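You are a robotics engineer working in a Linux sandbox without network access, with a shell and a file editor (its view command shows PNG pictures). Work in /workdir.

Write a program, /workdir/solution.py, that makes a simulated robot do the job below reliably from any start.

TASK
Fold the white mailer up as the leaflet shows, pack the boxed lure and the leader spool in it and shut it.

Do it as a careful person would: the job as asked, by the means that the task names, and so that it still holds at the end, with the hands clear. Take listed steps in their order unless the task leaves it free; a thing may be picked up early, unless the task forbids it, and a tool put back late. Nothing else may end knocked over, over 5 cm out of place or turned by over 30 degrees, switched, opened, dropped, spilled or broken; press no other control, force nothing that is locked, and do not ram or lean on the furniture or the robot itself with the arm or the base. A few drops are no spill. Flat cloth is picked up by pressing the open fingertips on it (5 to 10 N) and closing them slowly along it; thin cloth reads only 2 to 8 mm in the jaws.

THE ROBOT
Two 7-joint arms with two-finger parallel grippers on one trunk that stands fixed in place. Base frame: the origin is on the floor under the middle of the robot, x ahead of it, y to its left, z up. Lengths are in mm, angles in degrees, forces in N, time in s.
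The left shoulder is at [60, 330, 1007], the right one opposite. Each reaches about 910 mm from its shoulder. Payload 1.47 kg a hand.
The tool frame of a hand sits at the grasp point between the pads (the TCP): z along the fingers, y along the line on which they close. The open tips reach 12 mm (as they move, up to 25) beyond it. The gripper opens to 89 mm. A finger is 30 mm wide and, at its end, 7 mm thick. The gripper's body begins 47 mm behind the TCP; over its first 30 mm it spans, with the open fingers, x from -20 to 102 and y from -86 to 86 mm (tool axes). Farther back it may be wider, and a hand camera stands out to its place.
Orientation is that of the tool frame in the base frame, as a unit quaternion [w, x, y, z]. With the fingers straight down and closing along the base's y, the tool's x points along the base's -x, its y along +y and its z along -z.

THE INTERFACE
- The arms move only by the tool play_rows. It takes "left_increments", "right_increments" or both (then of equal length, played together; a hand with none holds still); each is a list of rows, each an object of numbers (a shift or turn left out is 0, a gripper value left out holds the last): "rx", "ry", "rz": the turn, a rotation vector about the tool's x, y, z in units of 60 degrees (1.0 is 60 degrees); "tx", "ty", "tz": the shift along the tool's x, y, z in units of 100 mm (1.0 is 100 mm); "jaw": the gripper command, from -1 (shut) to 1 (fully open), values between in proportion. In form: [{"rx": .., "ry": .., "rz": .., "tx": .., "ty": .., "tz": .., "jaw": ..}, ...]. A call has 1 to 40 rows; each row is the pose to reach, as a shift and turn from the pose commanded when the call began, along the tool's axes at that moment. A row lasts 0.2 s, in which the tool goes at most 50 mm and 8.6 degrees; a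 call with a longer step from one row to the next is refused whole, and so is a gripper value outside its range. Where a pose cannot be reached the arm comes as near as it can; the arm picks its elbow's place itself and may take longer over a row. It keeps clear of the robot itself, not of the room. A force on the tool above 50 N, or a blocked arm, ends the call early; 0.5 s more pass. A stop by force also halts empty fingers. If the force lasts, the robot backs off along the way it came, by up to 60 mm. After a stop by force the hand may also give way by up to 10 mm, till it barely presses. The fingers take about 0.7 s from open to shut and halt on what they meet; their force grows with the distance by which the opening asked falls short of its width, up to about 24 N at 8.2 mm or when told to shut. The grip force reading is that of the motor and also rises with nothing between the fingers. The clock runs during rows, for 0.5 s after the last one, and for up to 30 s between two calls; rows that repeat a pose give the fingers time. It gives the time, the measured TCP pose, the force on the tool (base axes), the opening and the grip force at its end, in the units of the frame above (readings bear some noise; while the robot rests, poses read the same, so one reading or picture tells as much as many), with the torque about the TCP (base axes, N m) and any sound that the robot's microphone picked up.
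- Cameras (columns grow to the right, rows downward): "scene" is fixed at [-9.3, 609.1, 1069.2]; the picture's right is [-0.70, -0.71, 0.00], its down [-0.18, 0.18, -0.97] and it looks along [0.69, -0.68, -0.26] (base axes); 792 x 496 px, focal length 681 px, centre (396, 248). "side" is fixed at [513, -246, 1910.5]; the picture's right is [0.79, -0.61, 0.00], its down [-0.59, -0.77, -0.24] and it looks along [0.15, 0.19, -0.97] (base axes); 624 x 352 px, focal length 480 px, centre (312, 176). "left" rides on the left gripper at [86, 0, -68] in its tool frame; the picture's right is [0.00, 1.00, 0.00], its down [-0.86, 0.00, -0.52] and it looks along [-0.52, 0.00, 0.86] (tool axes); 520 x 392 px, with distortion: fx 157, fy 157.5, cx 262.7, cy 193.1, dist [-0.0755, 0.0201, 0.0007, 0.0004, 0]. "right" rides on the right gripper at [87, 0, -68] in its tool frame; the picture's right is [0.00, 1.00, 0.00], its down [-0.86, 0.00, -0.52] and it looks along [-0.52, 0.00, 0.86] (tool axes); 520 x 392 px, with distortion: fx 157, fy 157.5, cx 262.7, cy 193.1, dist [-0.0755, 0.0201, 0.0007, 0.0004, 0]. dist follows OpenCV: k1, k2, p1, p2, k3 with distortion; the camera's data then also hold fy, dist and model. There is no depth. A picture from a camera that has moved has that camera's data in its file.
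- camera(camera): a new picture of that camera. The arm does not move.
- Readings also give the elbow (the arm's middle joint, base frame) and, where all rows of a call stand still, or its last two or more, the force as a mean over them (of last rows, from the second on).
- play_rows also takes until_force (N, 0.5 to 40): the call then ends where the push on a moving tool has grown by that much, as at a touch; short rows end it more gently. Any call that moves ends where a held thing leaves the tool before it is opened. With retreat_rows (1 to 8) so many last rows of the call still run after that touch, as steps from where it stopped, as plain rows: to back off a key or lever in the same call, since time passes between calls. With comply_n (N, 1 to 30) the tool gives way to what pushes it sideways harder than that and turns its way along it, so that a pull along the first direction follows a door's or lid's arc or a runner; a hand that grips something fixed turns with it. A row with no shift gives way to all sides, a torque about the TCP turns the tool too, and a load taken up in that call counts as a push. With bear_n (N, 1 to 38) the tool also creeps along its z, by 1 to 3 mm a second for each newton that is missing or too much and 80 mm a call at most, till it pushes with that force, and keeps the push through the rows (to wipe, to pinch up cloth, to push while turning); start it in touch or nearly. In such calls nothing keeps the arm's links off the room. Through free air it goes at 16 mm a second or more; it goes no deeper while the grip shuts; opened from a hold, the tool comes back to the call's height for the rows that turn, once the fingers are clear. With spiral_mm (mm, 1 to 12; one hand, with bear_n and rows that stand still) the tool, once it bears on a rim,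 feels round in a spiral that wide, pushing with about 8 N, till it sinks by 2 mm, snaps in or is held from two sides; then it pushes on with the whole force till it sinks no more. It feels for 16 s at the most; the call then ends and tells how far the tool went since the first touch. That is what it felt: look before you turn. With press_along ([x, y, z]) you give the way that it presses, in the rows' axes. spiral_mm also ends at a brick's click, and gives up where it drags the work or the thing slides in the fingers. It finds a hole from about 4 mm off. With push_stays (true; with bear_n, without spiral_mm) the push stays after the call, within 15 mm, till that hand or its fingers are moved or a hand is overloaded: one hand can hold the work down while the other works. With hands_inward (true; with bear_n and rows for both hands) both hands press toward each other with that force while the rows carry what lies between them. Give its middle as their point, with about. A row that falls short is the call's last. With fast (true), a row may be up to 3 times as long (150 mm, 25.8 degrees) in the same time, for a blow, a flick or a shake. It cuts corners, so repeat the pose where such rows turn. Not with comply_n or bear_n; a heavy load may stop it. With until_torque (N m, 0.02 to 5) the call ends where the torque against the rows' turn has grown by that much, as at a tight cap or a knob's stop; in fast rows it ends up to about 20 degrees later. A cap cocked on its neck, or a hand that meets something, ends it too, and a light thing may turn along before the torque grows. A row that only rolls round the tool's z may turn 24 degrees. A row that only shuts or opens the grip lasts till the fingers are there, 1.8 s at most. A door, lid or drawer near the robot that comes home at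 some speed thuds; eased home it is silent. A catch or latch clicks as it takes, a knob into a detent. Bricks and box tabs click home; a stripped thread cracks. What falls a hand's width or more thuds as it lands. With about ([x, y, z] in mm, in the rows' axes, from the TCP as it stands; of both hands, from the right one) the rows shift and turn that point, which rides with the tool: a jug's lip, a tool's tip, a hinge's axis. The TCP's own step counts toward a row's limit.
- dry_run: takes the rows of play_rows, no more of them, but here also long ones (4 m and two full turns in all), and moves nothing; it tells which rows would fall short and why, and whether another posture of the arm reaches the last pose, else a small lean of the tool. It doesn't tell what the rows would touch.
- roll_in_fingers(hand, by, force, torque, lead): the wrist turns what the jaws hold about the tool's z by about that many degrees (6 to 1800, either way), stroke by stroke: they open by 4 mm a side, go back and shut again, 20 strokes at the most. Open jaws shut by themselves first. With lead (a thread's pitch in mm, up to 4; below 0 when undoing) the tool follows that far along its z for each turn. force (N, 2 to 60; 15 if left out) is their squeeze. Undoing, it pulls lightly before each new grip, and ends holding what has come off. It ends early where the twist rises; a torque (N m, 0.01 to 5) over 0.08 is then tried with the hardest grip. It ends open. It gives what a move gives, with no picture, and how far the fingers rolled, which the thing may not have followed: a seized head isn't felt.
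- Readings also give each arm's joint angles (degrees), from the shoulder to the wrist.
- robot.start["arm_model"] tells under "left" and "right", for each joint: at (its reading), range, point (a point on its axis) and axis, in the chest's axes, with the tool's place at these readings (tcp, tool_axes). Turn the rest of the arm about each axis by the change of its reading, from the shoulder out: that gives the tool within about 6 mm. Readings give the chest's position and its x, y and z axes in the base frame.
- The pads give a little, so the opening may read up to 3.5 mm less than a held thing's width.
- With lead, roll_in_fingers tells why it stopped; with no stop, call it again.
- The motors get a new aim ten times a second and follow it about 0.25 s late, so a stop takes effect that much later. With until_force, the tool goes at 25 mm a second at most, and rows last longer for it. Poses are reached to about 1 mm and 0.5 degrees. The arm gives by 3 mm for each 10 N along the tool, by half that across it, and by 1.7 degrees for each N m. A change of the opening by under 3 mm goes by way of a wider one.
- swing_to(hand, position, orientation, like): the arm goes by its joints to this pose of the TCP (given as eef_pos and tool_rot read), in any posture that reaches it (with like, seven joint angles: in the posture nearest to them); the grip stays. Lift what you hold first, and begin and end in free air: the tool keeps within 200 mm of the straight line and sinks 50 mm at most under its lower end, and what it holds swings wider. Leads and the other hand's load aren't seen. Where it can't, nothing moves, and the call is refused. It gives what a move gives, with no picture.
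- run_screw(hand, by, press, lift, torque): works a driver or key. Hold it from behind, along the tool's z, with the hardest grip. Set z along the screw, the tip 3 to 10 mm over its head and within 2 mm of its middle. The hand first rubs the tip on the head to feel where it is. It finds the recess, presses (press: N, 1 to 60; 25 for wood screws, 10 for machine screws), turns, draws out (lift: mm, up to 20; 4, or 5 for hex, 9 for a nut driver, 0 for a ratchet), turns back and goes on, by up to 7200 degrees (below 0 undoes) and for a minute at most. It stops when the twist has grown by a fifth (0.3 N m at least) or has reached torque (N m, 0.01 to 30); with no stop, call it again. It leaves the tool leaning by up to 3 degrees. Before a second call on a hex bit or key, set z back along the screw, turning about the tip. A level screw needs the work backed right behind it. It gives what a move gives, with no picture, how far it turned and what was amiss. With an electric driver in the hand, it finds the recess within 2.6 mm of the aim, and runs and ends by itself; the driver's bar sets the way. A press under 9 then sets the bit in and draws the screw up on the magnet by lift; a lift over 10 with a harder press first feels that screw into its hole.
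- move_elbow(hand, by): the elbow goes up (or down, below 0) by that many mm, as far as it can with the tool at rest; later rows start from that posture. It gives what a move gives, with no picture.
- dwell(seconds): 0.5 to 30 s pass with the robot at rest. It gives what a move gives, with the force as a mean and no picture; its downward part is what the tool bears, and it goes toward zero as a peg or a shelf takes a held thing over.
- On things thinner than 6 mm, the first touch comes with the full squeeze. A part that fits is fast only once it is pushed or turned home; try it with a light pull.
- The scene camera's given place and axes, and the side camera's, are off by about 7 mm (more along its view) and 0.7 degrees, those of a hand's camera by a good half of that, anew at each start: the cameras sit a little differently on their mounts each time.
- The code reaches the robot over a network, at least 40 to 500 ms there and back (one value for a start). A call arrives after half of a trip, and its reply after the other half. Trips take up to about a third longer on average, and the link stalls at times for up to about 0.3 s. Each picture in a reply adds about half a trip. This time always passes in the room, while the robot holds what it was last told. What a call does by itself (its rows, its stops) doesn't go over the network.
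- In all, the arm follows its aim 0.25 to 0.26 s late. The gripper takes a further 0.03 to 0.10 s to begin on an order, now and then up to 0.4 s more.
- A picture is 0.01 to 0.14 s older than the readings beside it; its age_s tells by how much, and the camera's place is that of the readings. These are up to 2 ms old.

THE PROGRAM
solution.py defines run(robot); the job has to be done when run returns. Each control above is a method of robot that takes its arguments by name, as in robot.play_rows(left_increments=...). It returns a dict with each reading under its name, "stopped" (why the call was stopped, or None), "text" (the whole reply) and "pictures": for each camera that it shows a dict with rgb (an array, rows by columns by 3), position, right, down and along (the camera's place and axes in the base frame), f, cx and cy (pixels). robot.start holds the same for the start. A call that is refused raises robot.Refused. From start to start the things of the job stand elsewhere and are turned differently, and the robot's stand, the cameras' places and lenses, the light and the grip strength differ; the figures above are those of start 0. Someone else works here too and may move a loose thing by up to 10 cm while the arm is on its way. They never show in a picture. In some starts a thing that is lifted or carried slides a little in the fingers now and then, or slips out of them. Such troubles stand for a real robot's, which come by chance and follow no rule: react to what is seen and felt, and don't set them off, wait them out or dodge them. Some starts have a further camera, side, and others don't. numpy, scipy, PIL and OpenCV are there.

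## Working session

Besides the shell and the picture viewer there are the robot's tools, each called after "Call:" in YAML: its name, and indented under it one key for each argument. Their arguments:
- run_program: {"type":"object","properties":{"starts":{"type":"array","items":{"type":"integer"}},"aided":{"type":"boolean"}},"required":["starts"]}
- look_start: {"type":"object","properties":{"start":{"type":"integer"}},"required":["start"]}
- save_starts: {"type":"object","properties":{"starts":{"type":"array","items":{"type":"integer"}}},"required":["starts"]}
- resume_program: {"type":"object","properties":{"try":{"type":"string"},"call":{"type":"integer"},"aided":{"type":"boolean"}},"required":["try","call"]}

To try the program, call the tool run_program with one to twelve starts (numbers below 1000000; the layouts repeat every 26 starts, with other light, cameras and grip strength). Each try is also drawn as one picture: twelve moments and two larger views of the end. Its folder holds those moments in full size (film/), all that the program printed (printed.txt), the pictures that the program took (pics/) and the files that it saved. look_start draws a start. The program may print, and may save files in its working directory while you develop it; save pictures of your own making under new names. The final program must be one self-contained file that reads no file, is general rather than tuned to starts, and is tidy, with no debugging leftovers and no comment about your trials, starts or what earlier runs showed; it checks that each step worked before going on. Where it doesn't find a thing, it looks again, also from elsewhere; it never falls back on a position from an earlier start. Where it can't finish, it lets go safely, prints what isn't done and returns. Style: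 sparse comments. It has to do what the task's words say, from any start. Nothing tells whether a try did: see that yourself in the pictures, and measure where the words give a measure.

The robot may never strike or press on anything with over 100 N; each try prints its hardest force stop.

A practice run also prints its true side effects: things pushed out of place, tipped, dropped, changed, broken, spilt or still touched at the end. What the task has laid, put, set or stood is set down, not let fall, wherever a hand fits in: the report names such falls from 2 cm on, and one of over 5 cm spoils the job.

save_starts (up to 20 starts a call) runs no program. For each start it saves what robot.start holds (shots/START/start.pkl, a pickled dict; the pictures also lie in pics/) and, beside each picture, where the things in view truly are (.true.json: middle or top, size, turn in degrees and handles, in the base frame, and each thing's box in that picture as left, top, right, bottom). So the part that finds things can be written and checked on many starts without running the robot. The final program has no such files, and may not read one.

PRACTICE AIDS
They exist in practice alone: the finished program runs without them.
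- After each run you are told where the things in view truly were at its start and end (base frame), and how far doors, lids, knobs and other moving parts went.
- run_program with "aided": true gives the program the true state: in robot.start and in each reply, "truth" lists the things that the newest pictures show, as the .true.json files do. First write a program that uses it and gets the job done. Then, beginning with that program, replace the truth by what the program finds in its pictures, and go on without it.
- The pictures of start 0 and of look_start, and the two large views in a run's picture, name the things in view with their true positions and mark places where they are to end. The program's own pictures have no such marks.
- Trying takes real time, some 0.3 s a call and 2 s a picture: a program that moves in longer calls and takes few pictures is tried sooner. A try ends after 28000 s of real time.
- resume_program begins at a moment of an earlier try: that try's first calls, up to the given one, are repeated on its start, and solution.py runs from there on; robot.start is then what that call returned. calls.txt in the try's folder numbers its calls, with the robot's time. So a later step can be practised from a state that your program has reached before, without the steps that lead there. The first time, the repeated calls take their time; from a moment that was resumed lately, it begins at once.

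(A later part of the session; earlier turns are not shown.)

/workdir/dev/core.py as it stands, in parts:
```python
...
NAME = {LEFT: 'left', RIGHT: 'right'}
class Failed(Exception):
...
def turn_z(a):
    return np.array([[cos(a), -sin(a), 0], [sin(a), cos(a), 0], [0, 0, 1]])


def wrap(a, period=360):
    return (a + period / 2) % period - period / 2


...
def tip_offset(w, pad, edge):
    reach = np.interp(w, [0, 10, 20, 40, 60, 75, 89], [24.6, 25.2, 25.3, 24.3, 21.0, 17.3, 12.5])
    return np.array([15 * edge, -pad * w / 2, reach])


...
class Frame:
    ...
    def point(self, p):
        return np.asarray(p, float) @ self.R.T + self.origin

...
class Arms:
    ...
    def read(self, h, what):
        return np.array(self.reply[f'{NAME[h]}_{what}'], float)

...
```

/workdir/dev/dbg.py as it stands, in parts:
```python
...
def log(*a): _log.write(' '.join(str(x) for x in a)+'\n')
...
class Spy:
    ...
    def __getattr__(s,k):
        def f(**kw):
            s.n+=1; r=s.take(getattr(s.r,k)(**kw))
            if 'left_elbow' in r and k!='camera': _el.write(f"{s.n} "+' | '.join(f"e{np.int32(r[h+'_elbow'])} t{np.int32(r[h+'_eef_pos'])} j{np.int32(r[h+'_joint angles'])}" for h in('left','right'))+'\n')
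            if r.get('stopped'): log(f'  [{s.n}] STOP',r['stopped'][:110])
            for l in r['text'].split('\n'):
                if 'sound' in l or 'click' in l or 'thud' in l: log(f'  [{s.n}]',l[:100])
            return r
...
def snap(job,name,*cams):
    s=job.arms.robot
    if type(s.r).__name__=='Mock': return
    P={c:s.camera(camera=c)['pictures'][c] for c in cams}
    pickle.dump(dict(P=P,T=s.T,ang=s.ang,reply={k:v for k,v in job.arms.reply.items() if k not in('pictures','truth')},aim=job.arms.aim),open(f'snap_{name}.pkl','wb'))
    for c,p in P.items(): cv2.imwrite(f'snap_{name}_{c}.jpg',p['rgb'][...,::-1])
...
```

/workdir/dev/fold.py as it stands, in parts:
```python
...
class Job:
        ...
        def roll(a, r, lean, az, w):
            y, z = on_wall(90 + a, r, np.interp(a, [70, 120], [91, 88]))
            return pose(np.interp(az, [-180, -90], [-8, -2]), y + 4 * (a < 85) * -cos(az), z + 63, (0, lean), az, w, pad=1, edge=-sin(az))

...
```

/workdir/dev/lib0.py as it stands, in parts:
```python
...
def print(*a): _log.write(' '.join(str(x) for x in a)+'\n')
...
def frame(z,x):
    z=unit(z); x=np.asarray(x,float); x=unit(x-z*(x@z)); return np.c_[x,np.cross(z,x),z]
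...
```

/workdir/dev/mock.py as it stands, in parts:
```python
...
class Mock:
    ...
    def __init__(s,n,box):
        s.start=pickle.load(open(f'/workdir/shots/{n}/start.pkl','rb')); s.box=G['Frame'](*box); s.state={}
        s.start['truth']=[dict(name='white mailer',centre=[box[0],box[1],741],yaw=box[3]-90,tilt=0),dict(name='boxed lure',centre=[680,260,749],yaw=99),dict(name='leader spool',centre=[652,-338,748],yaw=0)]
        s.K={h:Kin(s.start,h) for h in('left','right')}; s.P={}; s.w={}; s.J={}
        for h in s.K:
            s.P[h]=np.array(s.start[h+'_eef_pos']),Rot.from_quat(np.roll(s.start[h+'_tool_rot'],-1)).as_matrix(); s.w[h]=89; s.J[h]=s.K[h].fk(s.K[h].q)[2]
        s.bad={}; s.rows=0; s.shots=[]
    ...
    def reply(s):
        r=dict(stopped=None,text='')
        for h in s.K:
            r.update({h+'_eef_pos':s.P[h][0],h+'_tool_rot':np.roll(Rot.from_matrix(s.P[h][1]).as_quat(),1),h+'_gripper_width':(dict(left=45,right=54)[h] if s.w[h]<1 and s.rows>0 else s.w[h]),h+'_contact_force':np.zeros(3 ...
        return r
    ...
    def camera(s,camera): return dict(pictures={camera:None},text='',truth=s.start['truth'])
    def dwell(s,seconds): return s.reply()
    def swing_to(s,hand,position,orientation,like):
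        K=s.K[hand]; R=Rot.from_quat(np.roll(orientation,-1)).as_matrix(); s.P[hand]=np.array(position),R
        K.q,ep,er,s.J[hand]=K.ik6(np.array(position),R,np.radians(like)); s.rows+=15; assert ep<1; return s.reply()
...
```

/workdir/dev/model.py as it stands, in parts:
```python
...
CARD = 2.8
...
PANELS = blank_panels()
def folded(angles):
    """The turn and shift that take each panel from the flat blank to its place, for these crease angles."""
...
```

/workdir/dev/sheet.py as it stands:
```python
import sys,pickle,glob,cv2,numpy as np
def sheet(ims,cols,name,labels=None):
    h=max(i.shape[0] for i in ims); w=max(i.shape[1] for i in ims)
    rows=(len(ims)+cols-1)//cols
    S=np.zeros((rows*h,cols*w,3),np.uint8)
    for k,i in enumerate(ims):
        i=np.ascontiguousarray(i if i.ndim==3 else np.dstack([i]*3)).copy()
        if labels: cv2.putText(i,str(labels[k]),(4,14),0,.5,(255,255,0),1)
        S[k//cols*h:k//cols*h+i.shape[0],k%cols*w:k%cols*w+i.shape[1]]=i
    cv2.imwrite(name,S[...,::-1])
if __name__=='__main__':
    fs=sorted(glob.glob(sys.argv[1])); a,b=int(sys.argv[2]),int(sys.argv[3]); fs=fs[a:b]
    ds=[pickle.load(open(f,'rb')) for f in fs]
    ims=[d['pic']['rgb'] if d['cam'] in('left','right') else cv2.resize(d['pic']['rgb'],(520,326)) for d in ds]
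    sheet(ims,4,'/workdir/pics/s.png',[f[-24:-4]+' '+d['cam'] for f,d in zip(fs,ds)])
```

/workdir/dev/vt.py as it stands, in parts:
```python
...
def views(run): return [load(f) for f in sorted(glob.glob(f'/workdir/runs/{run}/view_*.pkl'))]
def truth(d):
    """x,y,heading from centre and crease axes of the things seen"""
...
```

View /workdir/pics/s.png

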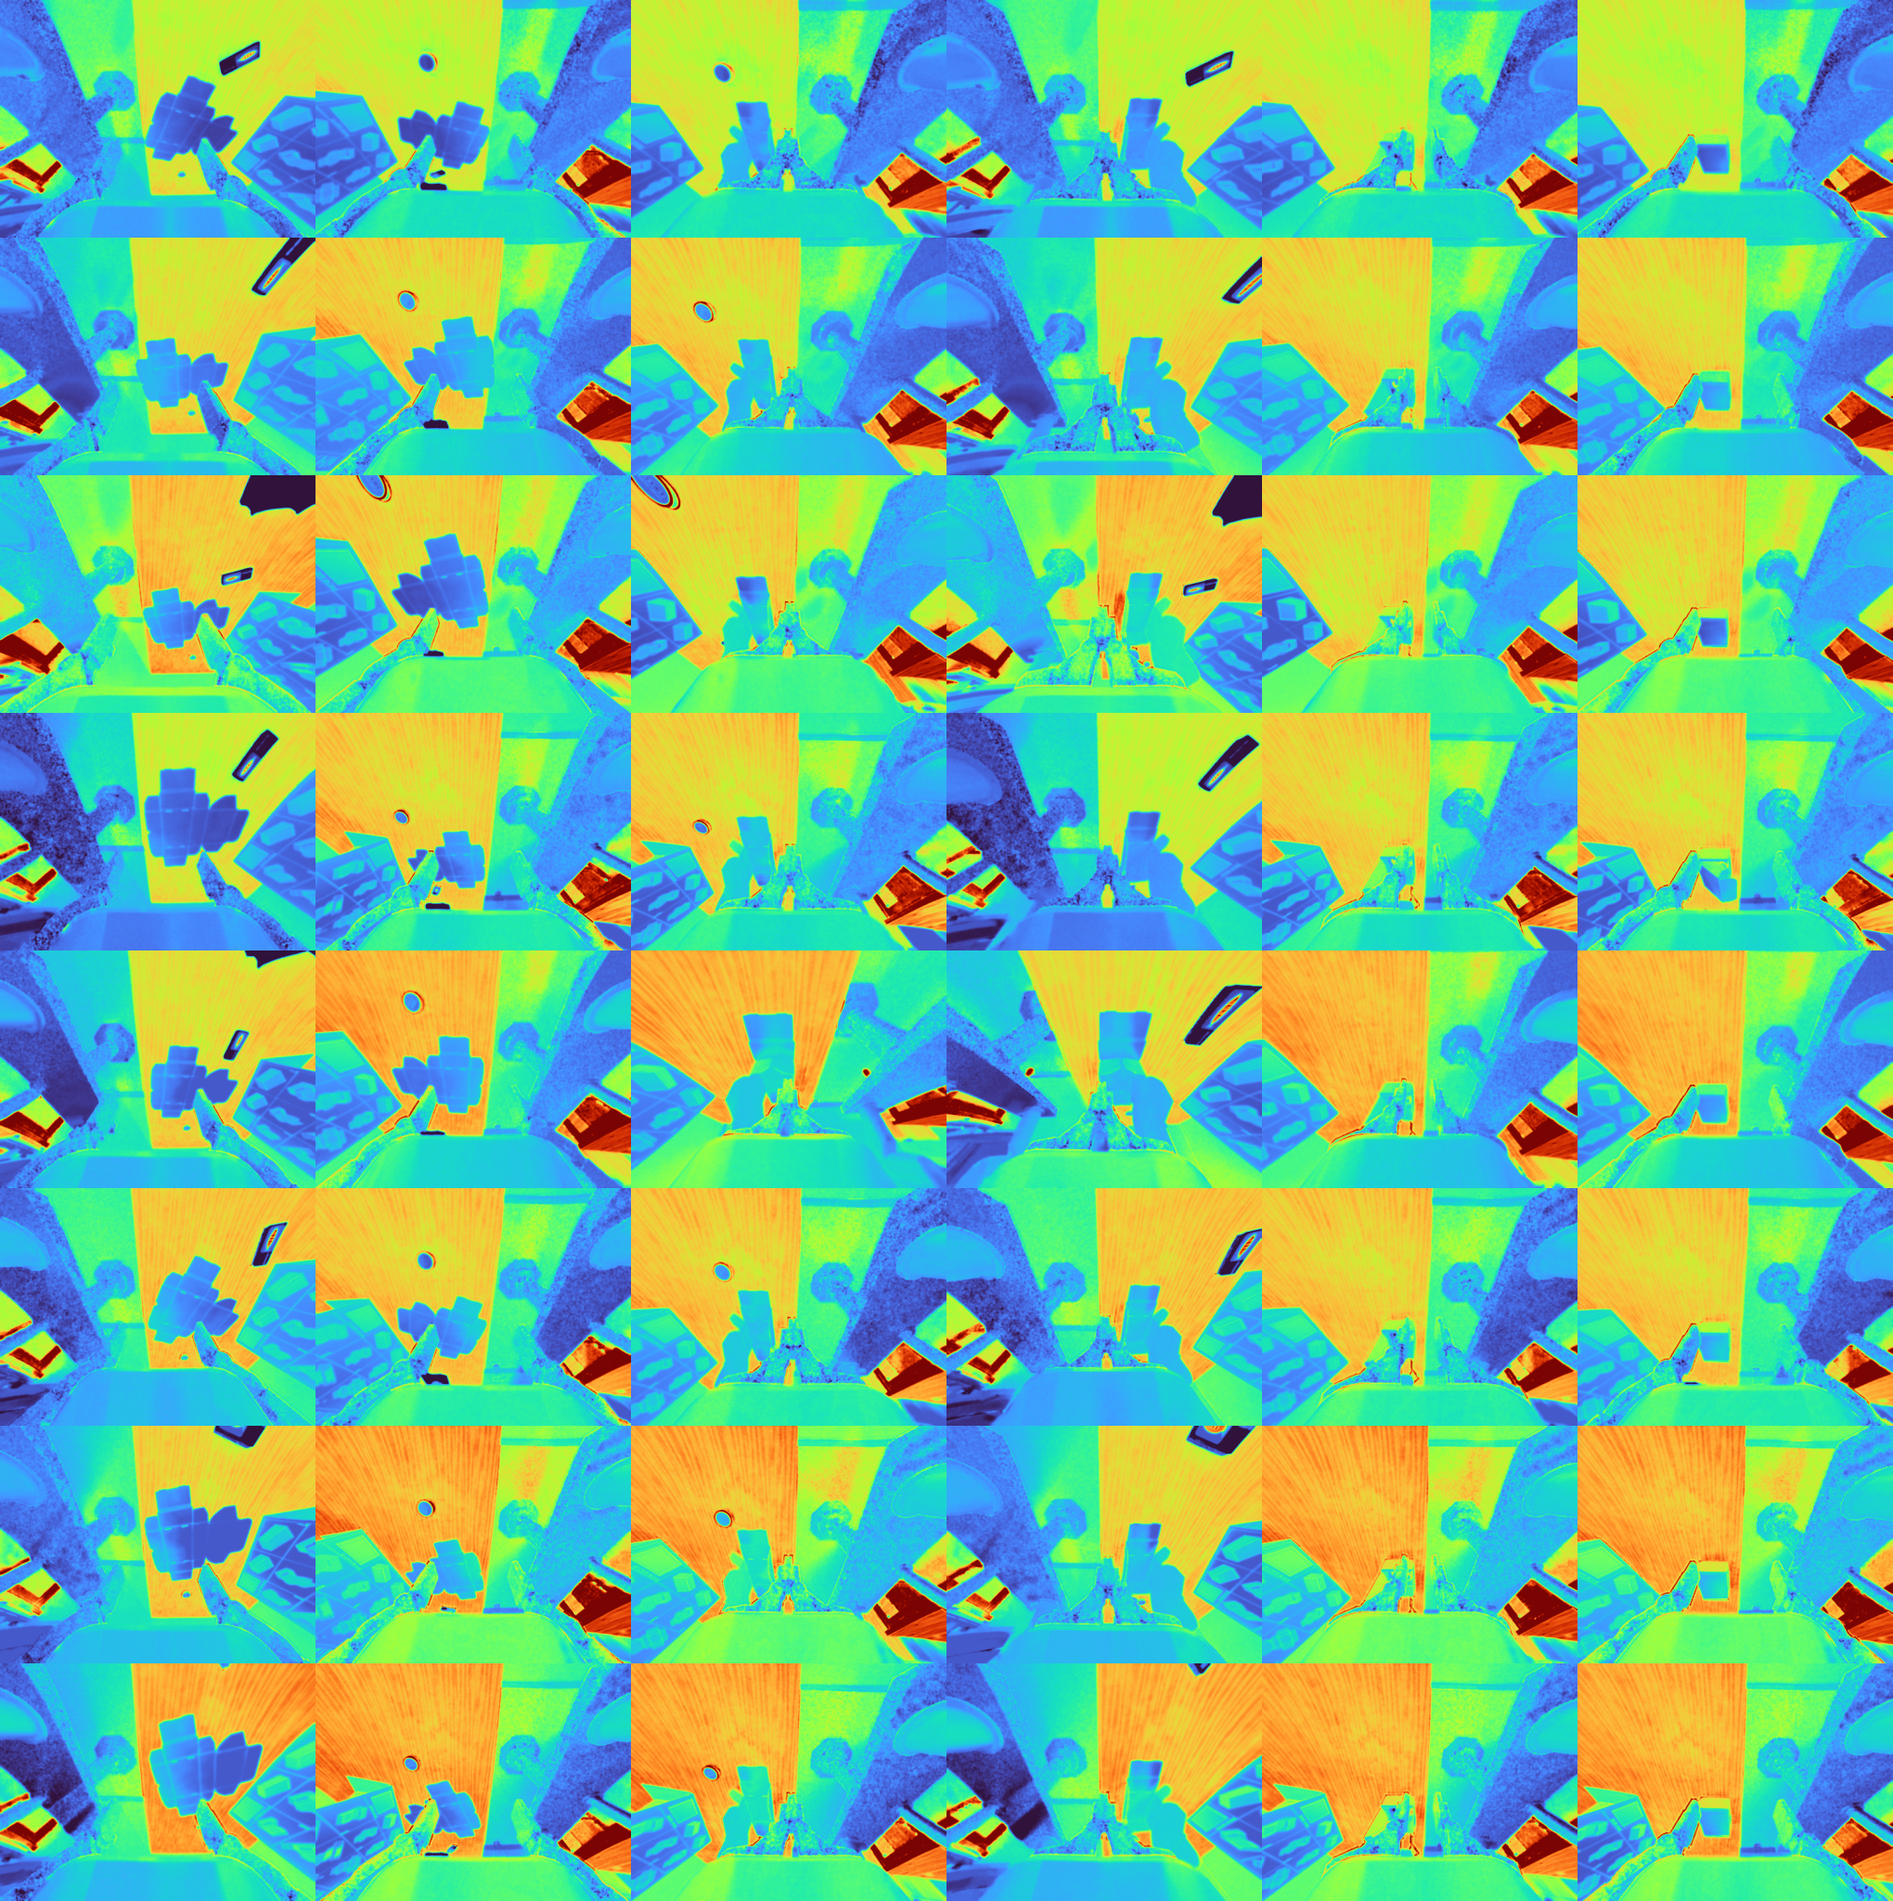

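```bash
cd /workdir/dev; cat > see.py <<'E'


# ---------------------------------------------------------------- seeing

MAP_CORNER, MAP_SIZE, CELL = np.array([300, -800]), (200, 400), 4
MOUNT = {'pitch': .6, 'yaw': .6, 'roll': .6, 'across': 4, 'down': 4, 'along': 5, 'zoom': .005}


def block(x, y, z):
    return np.array([(a, b, c) for a in x for b in y for c in z], float)


def hand_shape(w):
    """Convex pieces of a gripper in its tool frame."""
    tip = tip_offset(w, 0, 0)[2]
    pieces = [block((-42, 42), (-62, 62), (-49, -260)), block((0, 104), (-25, 25), (-60, -110))]
    for s in (1, -1):
        knuckle = block((-18, 18), s * (w / 2 + np.array([-3, 21])), (tip - 42,))
        pieces.append(np.vstack([block((-18, 18), s * (w / 2 + np.array([-3, 10])), (tip + 3,)), knuckle]))
        pieces.append(np.vstack([knuckle, block((-20, 20), (s * 12, s * (58 + .42 * w)), (-50,))]))
    return pieces


def outline_samples(step=5):
    """Points along all panels' outlines on the flat blank: panel, place, and the way out of the panel."""
    rows = []
    for k, (*_, outline) in enumerate(PANELS.values()):
        corners = np.array(outline, float)
        sense = np.sign(cv2.contourArea(corners.astype(np.float32), True))
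        for a, b in zip(corners, np.roll(corners, -1, 0)):
            length = np.linalg.norm(b - a)
            out = sense * np.array([b[1] - a[1], a[0] - b[0]]) / length
            rows += [(k, *(a + (b - a) * t / length), CARD / 2, *out, 0) for t in np.arange(4, length - 3, step)]
    rows = np.array(rows)
    return rows[:, 0].astype(int), rows[:, 1:4], rows[:, 4:]


OWNER, SPOTS, OUTWARD = outline_samples()
CORNERS = [np.array([(x, y, CARD / 2) for x, y in outline]) for *_, outline in PANELS.values()]


def placed(state):
    """Each panel's turn and shift in the base frame."""
    box = Frame(*(state[k] for k in ('x', 'y', 'z', 'heading')))
    turns, shifts = map(np.array, zip(*folded(state).values()))
    return box.R @ turns, box.point(shifts)


def map_points(z):
    rows, columns = np.indices(MAP_SIZE)
    return np.dstack([MAP_CORNER[0] + CELL * rows, MAP_CORNER[1] + CELL * columns, np.full(MAP_SIZE, z)])


def sample(image, uv, outside=0):
    uv = np.asarray(uv, np.float32)
    return cv2.remap(image, uv[..., 0], uv[..., 1], cv2.INTER_LINEAR, borderValue=outside)


class View:
    """A hand camera's picture. The wood's ratio of red to blue hardly changes with the light on it."""

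    def __init__(self, h, reply, state):
        pic = reply['pictures'][NAME[h]]
        self.name, self.focal, self.centre = NAME[h], np.array([pic['f'], pic['fy']]), np.array([pic['cx'], pic['cy']])
        self.given = np.array([pic['right'], pic['down'], pic['along']]), np.array(pic['position'])
        K = np.array([[pic['f'], 0, pic['cx']], [0, pic['fy'], pic['cy']], [0, 0, 1]])
        self.rgb = cv2.undistort(np.ascontiguousarray(pic['rgb']), K, np.array(pic['dist'])).astype(np.float32)
        self.shape = self.rgb.shape[:2]
        self.aim(state)
        hidden = np.zeros(self.shape, np.uint8)
        for name in NAME.values():
            R = Rot.from_quat(np.roll(reply[name + '_tool_rot'], -1)).as_matrix()
            for k, piece in enumerate(hand_shape(reply[name + '_gripper_width'])):
                if (name, k) != (self.name, 1):
                    self.fill(hidden, piece @ R.T + reply[name + '_eef_pos'])
        self.clear = (cv2.dilate(hidden, np.ones((3, 3))) == 0).astype(np.float32)
        red, green, blue = np.log(cv2.GaussianBlur(self.rgb, (0, 0), .7) + 4).transpose(2, 0, 1)
        self.warm = np.where(red > np.log(250), np.maximum(red - blue, 1.6 * (green - blue)), red - blue)
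        self.redness = red - green - .62 * (green - blue)
        self.bright = green
        table = (self.clear > 0) & (self.warm > .5) & (green > np.log(55)) & (abs(self.redness) < .25)
        spots = self.on_plane(state['z'])
        table &= (abs(spots[..., 0] - 700) < 250) & (abs(spots[..., 1]) < 550)
        if table.sum() < 1500:
            raise Failed('the table is not in the picture')
        self.wood = [float(np.median(channel[table])) for channel in (self.warm, self.redness, green)]
        self.pale = np.clip((self.wood[0] - self.warm) / .1 - 2, -1, 1).astype(np.float32)

    def aim(self, state):
        """Apply what is known of how the camera sits on its mount."""
        fix = np.array([state[self.name, k] for k in MOUNT])
        R, at = self.given
        self.R, self.at = cv2.Rodrigues(np.radians(fix[:3]))[0] @ R, at + fix[3:6] @ R
        self.scale = self.focal * (1 + fix[6])

    def project(self, points):
        p = (points - self.at) @ self.R.T
        return np.clip(self.centre + self.scale * p[..., :2] / np.maximum(p[..., 2:], 2), -8000, 8000)

    def on_plane(self, z):
        """Where each pixel's ray meets this height."""
        rays = np.dstack([(np.indices(self.shape)[::-1].transpose(1, 2, 0) - self.centre) / self.scale,
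                          np.ones(self.shape)]) @ self.R
        return self.at + rays * ((z - self.at[2]) / np.minimum(rays[..., 2:], -1e-3))

    def fill(self, mask, points):
        """Draw the part of a convex thing that lies before the camera."""
        depth = (points - self.at) @ self.R[2] - 5
        cuts = [a + (b - a) * da / (da - db) for a, da in zip(points, depth) if da > 0
                for b, db in zip(points, depth) if db <= 0]
        seen = np.array([*points[depth > 0], *cuts])
        if len(seen) > 2:
            cv2.fillConvexPoly(mask, cv2.convexHull(np.int32(self.project(seen) * 16)), 1, shift=4)
        return mask

    def paint(self, turns, shifts):
        mask = np.zeros(self.shape, np.uint8)
        for R, t, corners in zip(turns, shifts, CORNERS):
            cv2.fillPoly(mask, [np.int32(self.project(corners @ R.T + t) * 16)], 1, shift=4)
        return mask

    def edges(self, state, reach):
        """Measure the mailer's outline against the wood: samples, their points on the card, places, normals."""
        turns, shifts = placed(state)
        R, t = turns[OWNER], shifts[OWNER]
        facing = np.sign(np.einsum('ni,ni->n', R[:, :, 2], self.at - t - np.einsum('nij,nj->ni', R, SPOTS)))
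        spots = SPOTS + np.outer(facing, [0, 0, CARD / 2])
        uv, along, outer = (self.project(np.einsum('nij,nj->ni', R, spots + d) + t)
                            for d in (0, np.cross(OUTWARD, [0, 0, 1]), OUTWARD))
        normal = (along - uv) @ [[0, 1], [-1, 0]]
        spacing = np.linalg.norm(normal, axis=1)
        normal *= (np.sign(np.sum(normal * (outer - uv), 1)) / (spacing + 1e-9))[:, None]
        offsets = np.arange(-reach - 3, reach + 3.1, .5)
        line = uv[:, None] + offsets[:, None] * normal[:, None]
        covered = sample(self.paint(turns, shifts).astype(np.float32), line) > .5
        usable = ~covered[:, (offsets > 2) & (offsets < 5)].any(1) & covered[:, abs(offsets + 2) < .6].all(1)
        usable &= (sample(self.clear, line)[:, abs(offsets) < 4].min(1) > .9) & (spacing > .1)
        pale = sample(self.pale, line)
        steps = np.stack([pale[:, k - 5:k - 1].mean(1) - pale[:, k + 3:k + 7].mean(1) - .04 * abs(offsets[k])
                          for k in range(6, len(offsets) - 6)], 1)
        first = uv + offsets[6 + steps.argmax(1), None] * normal
        near = np.arange(-3.5, 3.1, .5)
        rgb = sample(self.rgb, first[:, None] + near[:, None] * normal[:, None]) + 4
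        ratio = rgb[:, -2:, 0].sum(1) / rgb[:, -2:, 2].sum(1)
        card = ratio[:, None] * rgb[..., 2] - rgb[..., 0]
        level = np.maximum(card[:, :3].mean(1), 1)
        width = .5 * np.clip(card[:, 2:] / level[:, None], 0, 1).sum(1)
        found = usable & (steps.max(1) > 1.2) & (level > 8) & (abs(np.log(ratio) - self.wood[0]) < .3)
        found &= rgb[:, -2:, 1].mean(1) > .3 * np.exp(self.wood[2])
        return np.flatnonzero(found), spots[found], (first + (width - 2.75)[:, None] * normal)[found], normal[found]


class Sight:
    """What is known of the mailer, the table and the cameras."""

    def __init__(self, table):
        keys = [*PANELS, 'x', 'y', 'heading', *((name, k) for name in NAME.values() for k in MOUNT)]
        self.state = {**dict.fromkeys(keys, 0.), 'z': table}
        self.bare = np.ones(MAP_SIZE, np.float32)

    def mosaic(self, views, images, z):
        """The pictures laid on the table; nearer and steeper views count for more."""
        points, total, weight = map_points(z), 0, 1e-9
        for view, image in zip(views, images):
            uv, ray = view.project(points), points - view.at
            w = sample(view.clear, uv) * (ray @ view.R[2] > 20) * (300 / np.linalg.norm(ray, axis=2)) ** 4
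            total, weight = total + w * sample(image, uv), weight + w
        return np.float32(total / weight)

    def find_blank(self, views):
        """Match the flat blank's shape, with wood around it, in every heading."""
        z = self.state['z']
        images = [np.where(v.pale < 0, v.pale, v.pale * (v.bright > v.wood[2] - .2)) for v in views]
        seen = cv2.copyMakeBorder(self.mosaic(views, images, z), *[80] * 4, cv2.BORDER_CONSTANT)
        best = -1
        for heading in range(-180, 180, 3):
            shape = np.zeros((161, 161), np.uint8)
            for corners in CORNERS:
                cv2.fillPoly(shape, [np.int32(((corners @ turn_z(heading).T)[:, 1::-1] / CELL + 80) * 16)], 1, shift=4)
            shape = 2. * shape - cv2.dilate(shape, np.ones((11, 11)))
            _, score, _, cell = cv2.minMaxLoc(cv2.matchTemplate(seen, np.float32(shape / abs(shape).sum()), cv2.TM_CCORR))
            if score > best:
                best, place = score, (*(MAP_CORNER + CELL * np.array(cell[::-1])), heading)
        self.state.update(zip(('x', 'y', 'heading'), map(float, place)))
        return best

    def map_table(self, views):
        """Note where the table is bare, so that pale things elsewhere are not taken for card."""
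        images = [np.where(v.bright > v.wood[2] - .9, v.pale, 1).astype(np.float32) for v in views]
        wood = cv2.morphologyEx(np.uint8(self.mosaic(views, images, self.state['z']) < -.5), cv2.MORPH_OPEN, np.ones((5, 5)))
        top = cv2.fillConvexPoly(np.zeros_like(wood), cv2.convexHull(cv2.findNonZero(wood)), 1)
        blank = np.zeros_like(wood)
        for R, t, corners in zip(*placed(self.state), CORNERS):
            cv2.fillPoly(blank, [np.int32(((corners @ R.T + t)[:, :2] - MAP_CORNER)[:, ::-1] / CELL)], 1)
        bare = cv2.morphologyEx(wood | cv2.dilate(blank, np.ones((9, 9))), cv2.MORPH_CLOSE, np.ones((17, 17)))
        self.bare = np.float32(cv2.erode(bare & top, np.ones((5, 5))))

    def evidence(self, view):
        """1 where the picture shows card before the table, -1 where it shows wood, else 0."""
        cells = (view.on_plane(self.state['z'])[..., :2] - MAP_CORNER)[..., ::-1] / CELL
        return view.clear * view.pale * sample(self.bare, np.clip(cells, -9, 999))

    def search(self, views, doubts):
        """Try each uncertain value over its range and keep the one that best covers card and no wood."""
        state, expected = self.state, dict(self.state)
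        maps = [self.evidence(view) for view in views]

        def score(k, value):
            panels = placed({**state, k: value})
            masks = [view.paint(*panels) for view in views]
            return (sum(cv2.mean(m, mask)[0] * cv2.countNonZero(mask) for m, mask in zip(maps, masks))
                    - 12 * np.log1p(((value - expected[k]) / doubts[k]) ** 2))
        for width in (3, 1.5, .6):
            for k, doubt in doubts.items():
                values = state[k] + doubt * width * np.linspace(-1, 1, 13)
                if k in PANELS:
                    values = np.clip(values, -60 if 'ear' in k else -6, 135)
                state[k] = max(values, key=lambda value: score(k, value))

    def refine(self, views, doubts, expected):
        """Fit the outline by robust least squares. Tells how well each value is known afterwards."""
        doubts = {**doubts, **{(k, 'bleed'): .3 for k in range(len(views))}}
        state = {**dict.fromkeys(doubts, 0.), **self.state}
        keys, spread = list(doubts), np.array(list(doubts.values()), float)
        prior = np.array([expected.get(k, 0) for k in keys])

        def misfit(state):
            turns, shifts = placed(state)
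            out = []
            for k, (view, (i, spots, uv, normal)) in enumerate(zip(views, edges)):
                view.aim(state)
                points = np.einsum('nij,nj->ni', turns[OWNER[i]], spots) + shifts[OWNER[i]]
                out.append(np.sum((view.project(points) - uv) * normal, 1) + state[k, 'bleed'])
            return np.concatenate(out)
        for reach, tolerance in ((6, 3), (4, 1.5), (3, .8), (2, .6)):
            for view in views:
                view.aim(state)
            edges = [view.edges(state, reach) for view in views]
            for _ in range(2):
                r = misfit(state)
                J = np.array([(misfit({**state, k: state[k] + .01 * s}) - r) * 100 for k, s in zip(keys, spread)])
                weighted = J / (1 + (r / tolerance) ** 2) ** 2 / (1.5 * tolerance) ** 2
                values = np.array([state[k] for k in keys])
                inverse = np.linalg.inv(weighted @ J.T + np.eye(len(keys)))
                state.update(zip(keys, values - spread * (inverse @ (weighted @ r + (values - prior) / spread))))
        self.matched = int(np.sum(abs(misfit(state)) < 1))
        self.state.update({k: state[k] for k in self.state})
        self.dbg = edges, misfit(state), [state[k, 'bleed'] for k in range(len(views))]
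        return dict(zip(keys, spread * np.sqrt(np.diag(inverse))))
E
cat >> vt.py <<'E'
for _f in ('core','model','see'): exec(open(f'/workdir/dev/{_f}.py').read())
HAND={'left':1,'right':-1}
def mkview(d,S): return View(HAND[d['cam']],{**d['reply'],'pictures':{d['cam']:d['pic']}},S.state)
def draw(S,v,k=0,z=2,crop=None):
    v.aim(S.state)
    im=cv2.resize(np.uint8(np.clip(v.rgb*(.65+.35*v.clear[...,None]),0,255)),None,fx=z,fy=z,interpolation=cv2.INTER_CUBIC)
    c,_=cv2.findContours(np.uint8(cv2.resize(v.clear,None,fx=z,fy=z)>.5),cv2.RETR_LIST,cv2.CHAIN_APPROX_NONE); cv2.drawContours(im,c,-1,(255,0,255),1)
    P=lambda uv:np.int32(((uv+.5)*z-.5)*16)
    al=[]
    for R,t,c in zip(*placed(S.state),CORNERS): uv=v.project(c@R.T+t); al.append(uv); cv2.polylines(im,[P(uv)],True,(0,120,255),1,cv2.LINE_AA,4)
    if hasattr(S,'dbg') and k is not None:
        E,r,_=S.dbg; o=sum(len(e[0]) for e in E[:k])
        for uv,e in zip(E[k][2],r[o:]): cv2.circle(im,tuple(P(uv)),20,(0,255,0) if abs(e)<1 else (255,0,0),-1,cv2.LINE_AA,4)
    if crop:
        al=np.clip(np.vstack(al),0,[520,392]); m=(al.min(0)+al.max(0))/2*z
        x0=int(np.clip(m[0]-crop[0]/2,0,im.shape[1]-crop[0])); y0=int(np.clip(m[1]-crop[1]/2,0,im.shape[0]-crop[1])); im=im[y0:y0+crop[1],x0:x0+crop[0]]
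    return im
def err(S,d):
    t=truth(d); return np.array([S.state['x']-t[0],S.state['y']-t[1],wrap(S.state['heading']-t[2])])
POSE=('x','y','heading')
def calibrated(run,show=None,verbose=True):
    V=views(run); S=Sight(740.)
    vs=[mkview(d,S) for d in V[:2]]
    sc=S.find_blank(vs); e0=err(S,V[1])
    mount={(n,k):s for n in('left','right') for k,s in MOUNT.items()}
    S.refine(vs,{'x':20,'y':20,'heading':6},dict(S.state)); e1=err(S,V[1])
    S.map_table(vs)
    cal=[d for d in V if d['cam']!='scene' and abs(d['reply'][d['cam']+'_eef_pos'][2]-942.3)<3 and abs(abs(d['reply'][d['cam']+'_eef_pos'][1])-170)<3][:6]
    if len(cal)<6: return None
    t=truth(cal[-1]); S.state.update(zip(POSE,t+[3,-3,1])); vs=[mkview(d,S) for d in cal]
    S.search(vs[:2],{'x':5,'y':5,'heading':2})
    sg=S.refine(vs,{'x':20,'y':20,'heading':6,**mount},{k:S.state[k] for k in POSE})
    if verbose: print(run,f'{sc:.2f}',e0,e1,'cal',err(S,cal[-1]),S.matched,len(S.dbg[1]),f'{np.median(abs(S.dbg[1]))*1.48:.2f}','bl',np.array(S.dbg[2]),'\n    ',np.array([S.state[k]*(100 if 'zoom' in k else 1) for k in mount]))
    if show is not None: show+=[draw(S,v,k) for k,v in enumerate(vs)]; S.sg=sg
    return S,V,cal
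E
cat > /tmp/a.py <<'E'
import sys,time; sys.path.insert(0,'/workdir/dev')
from vt import *
ims=[]
t=time.time(); S,V,cal=calibrated('056_start110',ims); print(time.time()-t,S.sg)
sheet(ims[:4],2,'/workdir/pics/s.png')
cv2.imwrite('/workdir/pics/s1.png',S.bare*255)
for run in ['056_start111','056_start113','056_start115','056_start116','056_start121','056_start128','056_start129','055_start119','055_start126','055_start105','054_start108','054_start114','054_start118']: calibrated(run)
E
python3 /tmp/a.py
```

```text
056_start110 0.87 [ 4.17 -3.85 -0.64] [ 4.85 -2.85 -0.44] cal [-0.32  0.52  0.76] 770 827 0.22 bl [0.18 0.24 0.16 0.26 0.11 0.2 ] 
     [ 0.04 -0.26  0.76  0.2  -0.39  2.79  0.04 -0.06 -0.34  0.74  2.22  2.66  0.66 -0.09]
3.814932346343994 {'x': np.float64(0.12202192720571581), 'y': np.float64(0.1679972434997825), 'heading': np.float64(0.041276615485940235), ('left', 'pitch'): np.float64(0.10460854606072117), ('left', 'yaw'): np.float64(0.057114719063994034), ('left', 'roll'): np.float64(0.04837497058832523), ('left', 'across'): np.float64(0.4283457952088202), ('left', 'down'): np.float64(0.5383818039440234), ('left', 'along'): np.float64(1.0966175040764468), ('left', 'zoom'): np.float64(0.003836268895944854), ('right', 'pitch'): np.float64(0.11010046246990952), ('right', 'yaw'): np.float64(0.06016968684795174), ('right', 'roll'): np.float64(0.050989524457857524), ('right', 'across'): np.float64(0.45517241617691395), ('right', 'down'): np.float64(0.5842413997035625), ('right', 'along'): np.float64(1.184114186574053), ('right', 'zoom'): np.float64(0.0040154135170006305), (0, 'bleed'): np.float64(0.11806254254337907), (1, 'bleed'): np.float64(0.11485627917325414), (2, 'bleed'): np.float64(0.1311113062353827), (3, 'bleed'): np.float64(0.13774657697843193), (4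, 'bleed'): np.float64(0.13280685154439012), (5, 'bleed'): np.float64(0.1365963709573174)}
056_start111 0.86 [-1.51 -4.06 -0.08] [-2.48 -6.9  -1.07] cal [ 0.   -0.39 -0.58] 778 840 0.28 bl [0.26 0.33 0.29 0.46 0.22 0.36] 
     [ 0.09 -0.12 -0.25  1.96  3.46 -6.6  -0.19  0.36  0.09 -0.05 -0.58  4.37 -7.87  0.  ]
056_start113 0.85 [ 0.89 -5.31  0.98] [-1.13 -6.39 -0.14] cal [ 0.16  0.41 -0.29] 723 820 0.32 bl [0.38 0.35 0.34 0.47 0.41 0.55] 
     [-0.11  0.16 -0.32  2.18 -4.29  5.34  0.11  0.68 -0.08  0.04 -1.54 -0.34 -3.28 -0.15]
056_start115 0.88 [ 3.6  -3.6   0.63] [ 2.17 -3.74 -0.43] cal [ 1.12  0.21 -0.66] 780 835 0.24 bl [0.03 0.1  0.1  0.03 0.11 0.11] 
     [ 0.46 -0.15 -0.19  3.42  0.46  9.44  0.41  0.48 -0.44 -0.19  0.92  2.82 -4.93  0.12]
056_start116 0.89 [-2. -1. -1.] [-2.19 -2.3  -0.35] cal [ 0.13 -0.08  0.21] 779 832 0.22 bl [ 0.18  0.01  0.11  0.06  0.14 -0.01] 
     [-0.09 -0.52  0.37 -1.99 -1.01 -1.06  0.06 -0.34  0.09  0.37  1.19 -1.02 -0.2   0.01]
056_start121 0.88 [ 4.8  -2.8   0.28] [ 5.21 -2.68 -0.21] cal [-0.51  0.12  0.57] 779 835 0.25 bl [0.15 0.18 0.11 0.24 0.07 0.04] 
     [-0.01 -0.07  0.2   5.33 -0.78  3.01  0.01  0.19 -0.45  0.47  2.84  1.09 -4.14 -0.08]
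056_start128 0.87 [-2.8  -4.    1.94] [-1.59 -2.72  0.63] cal [ 0.34 -0.09 -0.32] 781 842 0.23 bl [0.22 0.31 0.18 0.42 0.21 0.41] 
     [  0.29   0.02  -0.51   1.     1.47 -10.66  -0.18   0.32  -0.09   0.29  -1.68   1.43   2.35   0.13]
056_start129 0.90 [5.4  1.8  1.01] [ 4.34  1.94 -0.2 ] cal [0.03 0.35 0.25] 787 838 0.21 bl [0.03 0.02 0.12 0.14 0.1  0.08] 
     [ 0.23  0.02  0.67 -1.59 -0.9   1.94 -0.07 -0.5  -0.42  0.42  2.04  1.68 -4.5  -0.08]
055_start119 0.88 [ 0.2 -0.8 -0. ] [-0.11  0.84  0.01] cal [ 0.46  0.33 -0.38] 773 833 0.29 bl [ 0.03 -0.19 -0.16 -0.15  0.   -0.22] 
     [-0.23  0.06  0.3   2.02  2.77  3.38  0.15  0.19 -0.12  0.5  -0.53  0.56  0.72  0.19]
055_start126 0.88 [ 5.4   0.   -1.28] [ 3.51 -0.58 -0.23] cal [ 0.24 -0.71 -0.43] 776 831 0.25 bl [0.08 0.06 0.03 0.21 0.14 0.21] 
     [-0.19  0.18 -0.39 -2.22  0.39  0.51  0.19  0.12  0.26 -0.39  3.63 -4.36 -1.18  0.24]
055_start105 0.88 [ 4.63  3.01 -0.18] [ 2.46  3.31 -0.06] cal [0.14 0.2  0.34] 764 823 0.28 bl [0.24 0.21 0.28 0.3  0.38 0.38] 
     [ 0.18  0.02  0.15 -2.4   0.89 -2.08  0.08 -0.28 -0.58  0.55 -4.54 -1.57  1.6   0.22]
054_start108 0.87 [-2.6   6.    0.19] [-5.97  5.78 -0.32] cal [0.36 0.46 0.08] 751 825 0.38 bl [0.32 0.21 0.38 0.33 0.48 0.35] 
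     [ 0.09 -0.4   0.28  3.14  2.99  3.53  0.28  0.16 -0.35  0.2   1.78 -2.15  4.54  0.24]
054_start114 0.85 [ 3.4  -4.    0.04] [ 0.09 -1.72  0.08] cal [-0.09 -0.04 -0.07] 785 841 0.31 bl [ 0.09 -0.13 -0.04 -0.19 -0.05 -0.27] 
     [-0.26 -0.15  0.37 -1.06  0.9   1.47  0.05  0.41 -0.31  0.18  5.58  3.28 -9.69 -0.08]
054_start118 0.89 [-1.4  1.  -0.8] [-1.55 -2.22  0.09] cal [ 0.34 -0.29 -0.39] 823 884 0.22 bl [0.19 0.19 0.21 0.29 0.12 0.23] 
     [ 0.36  0.08 -0.26  0.99 -0.38 -7.33 -0.01  0.24  0.39 -0.5   1.34 -0.01  1.89  0.08][ WARN:0@4.686] global loadsave.cpp:1063 imwrite_ Unsupported depth image for selected encoder is fallbacked to CV_8U.
```

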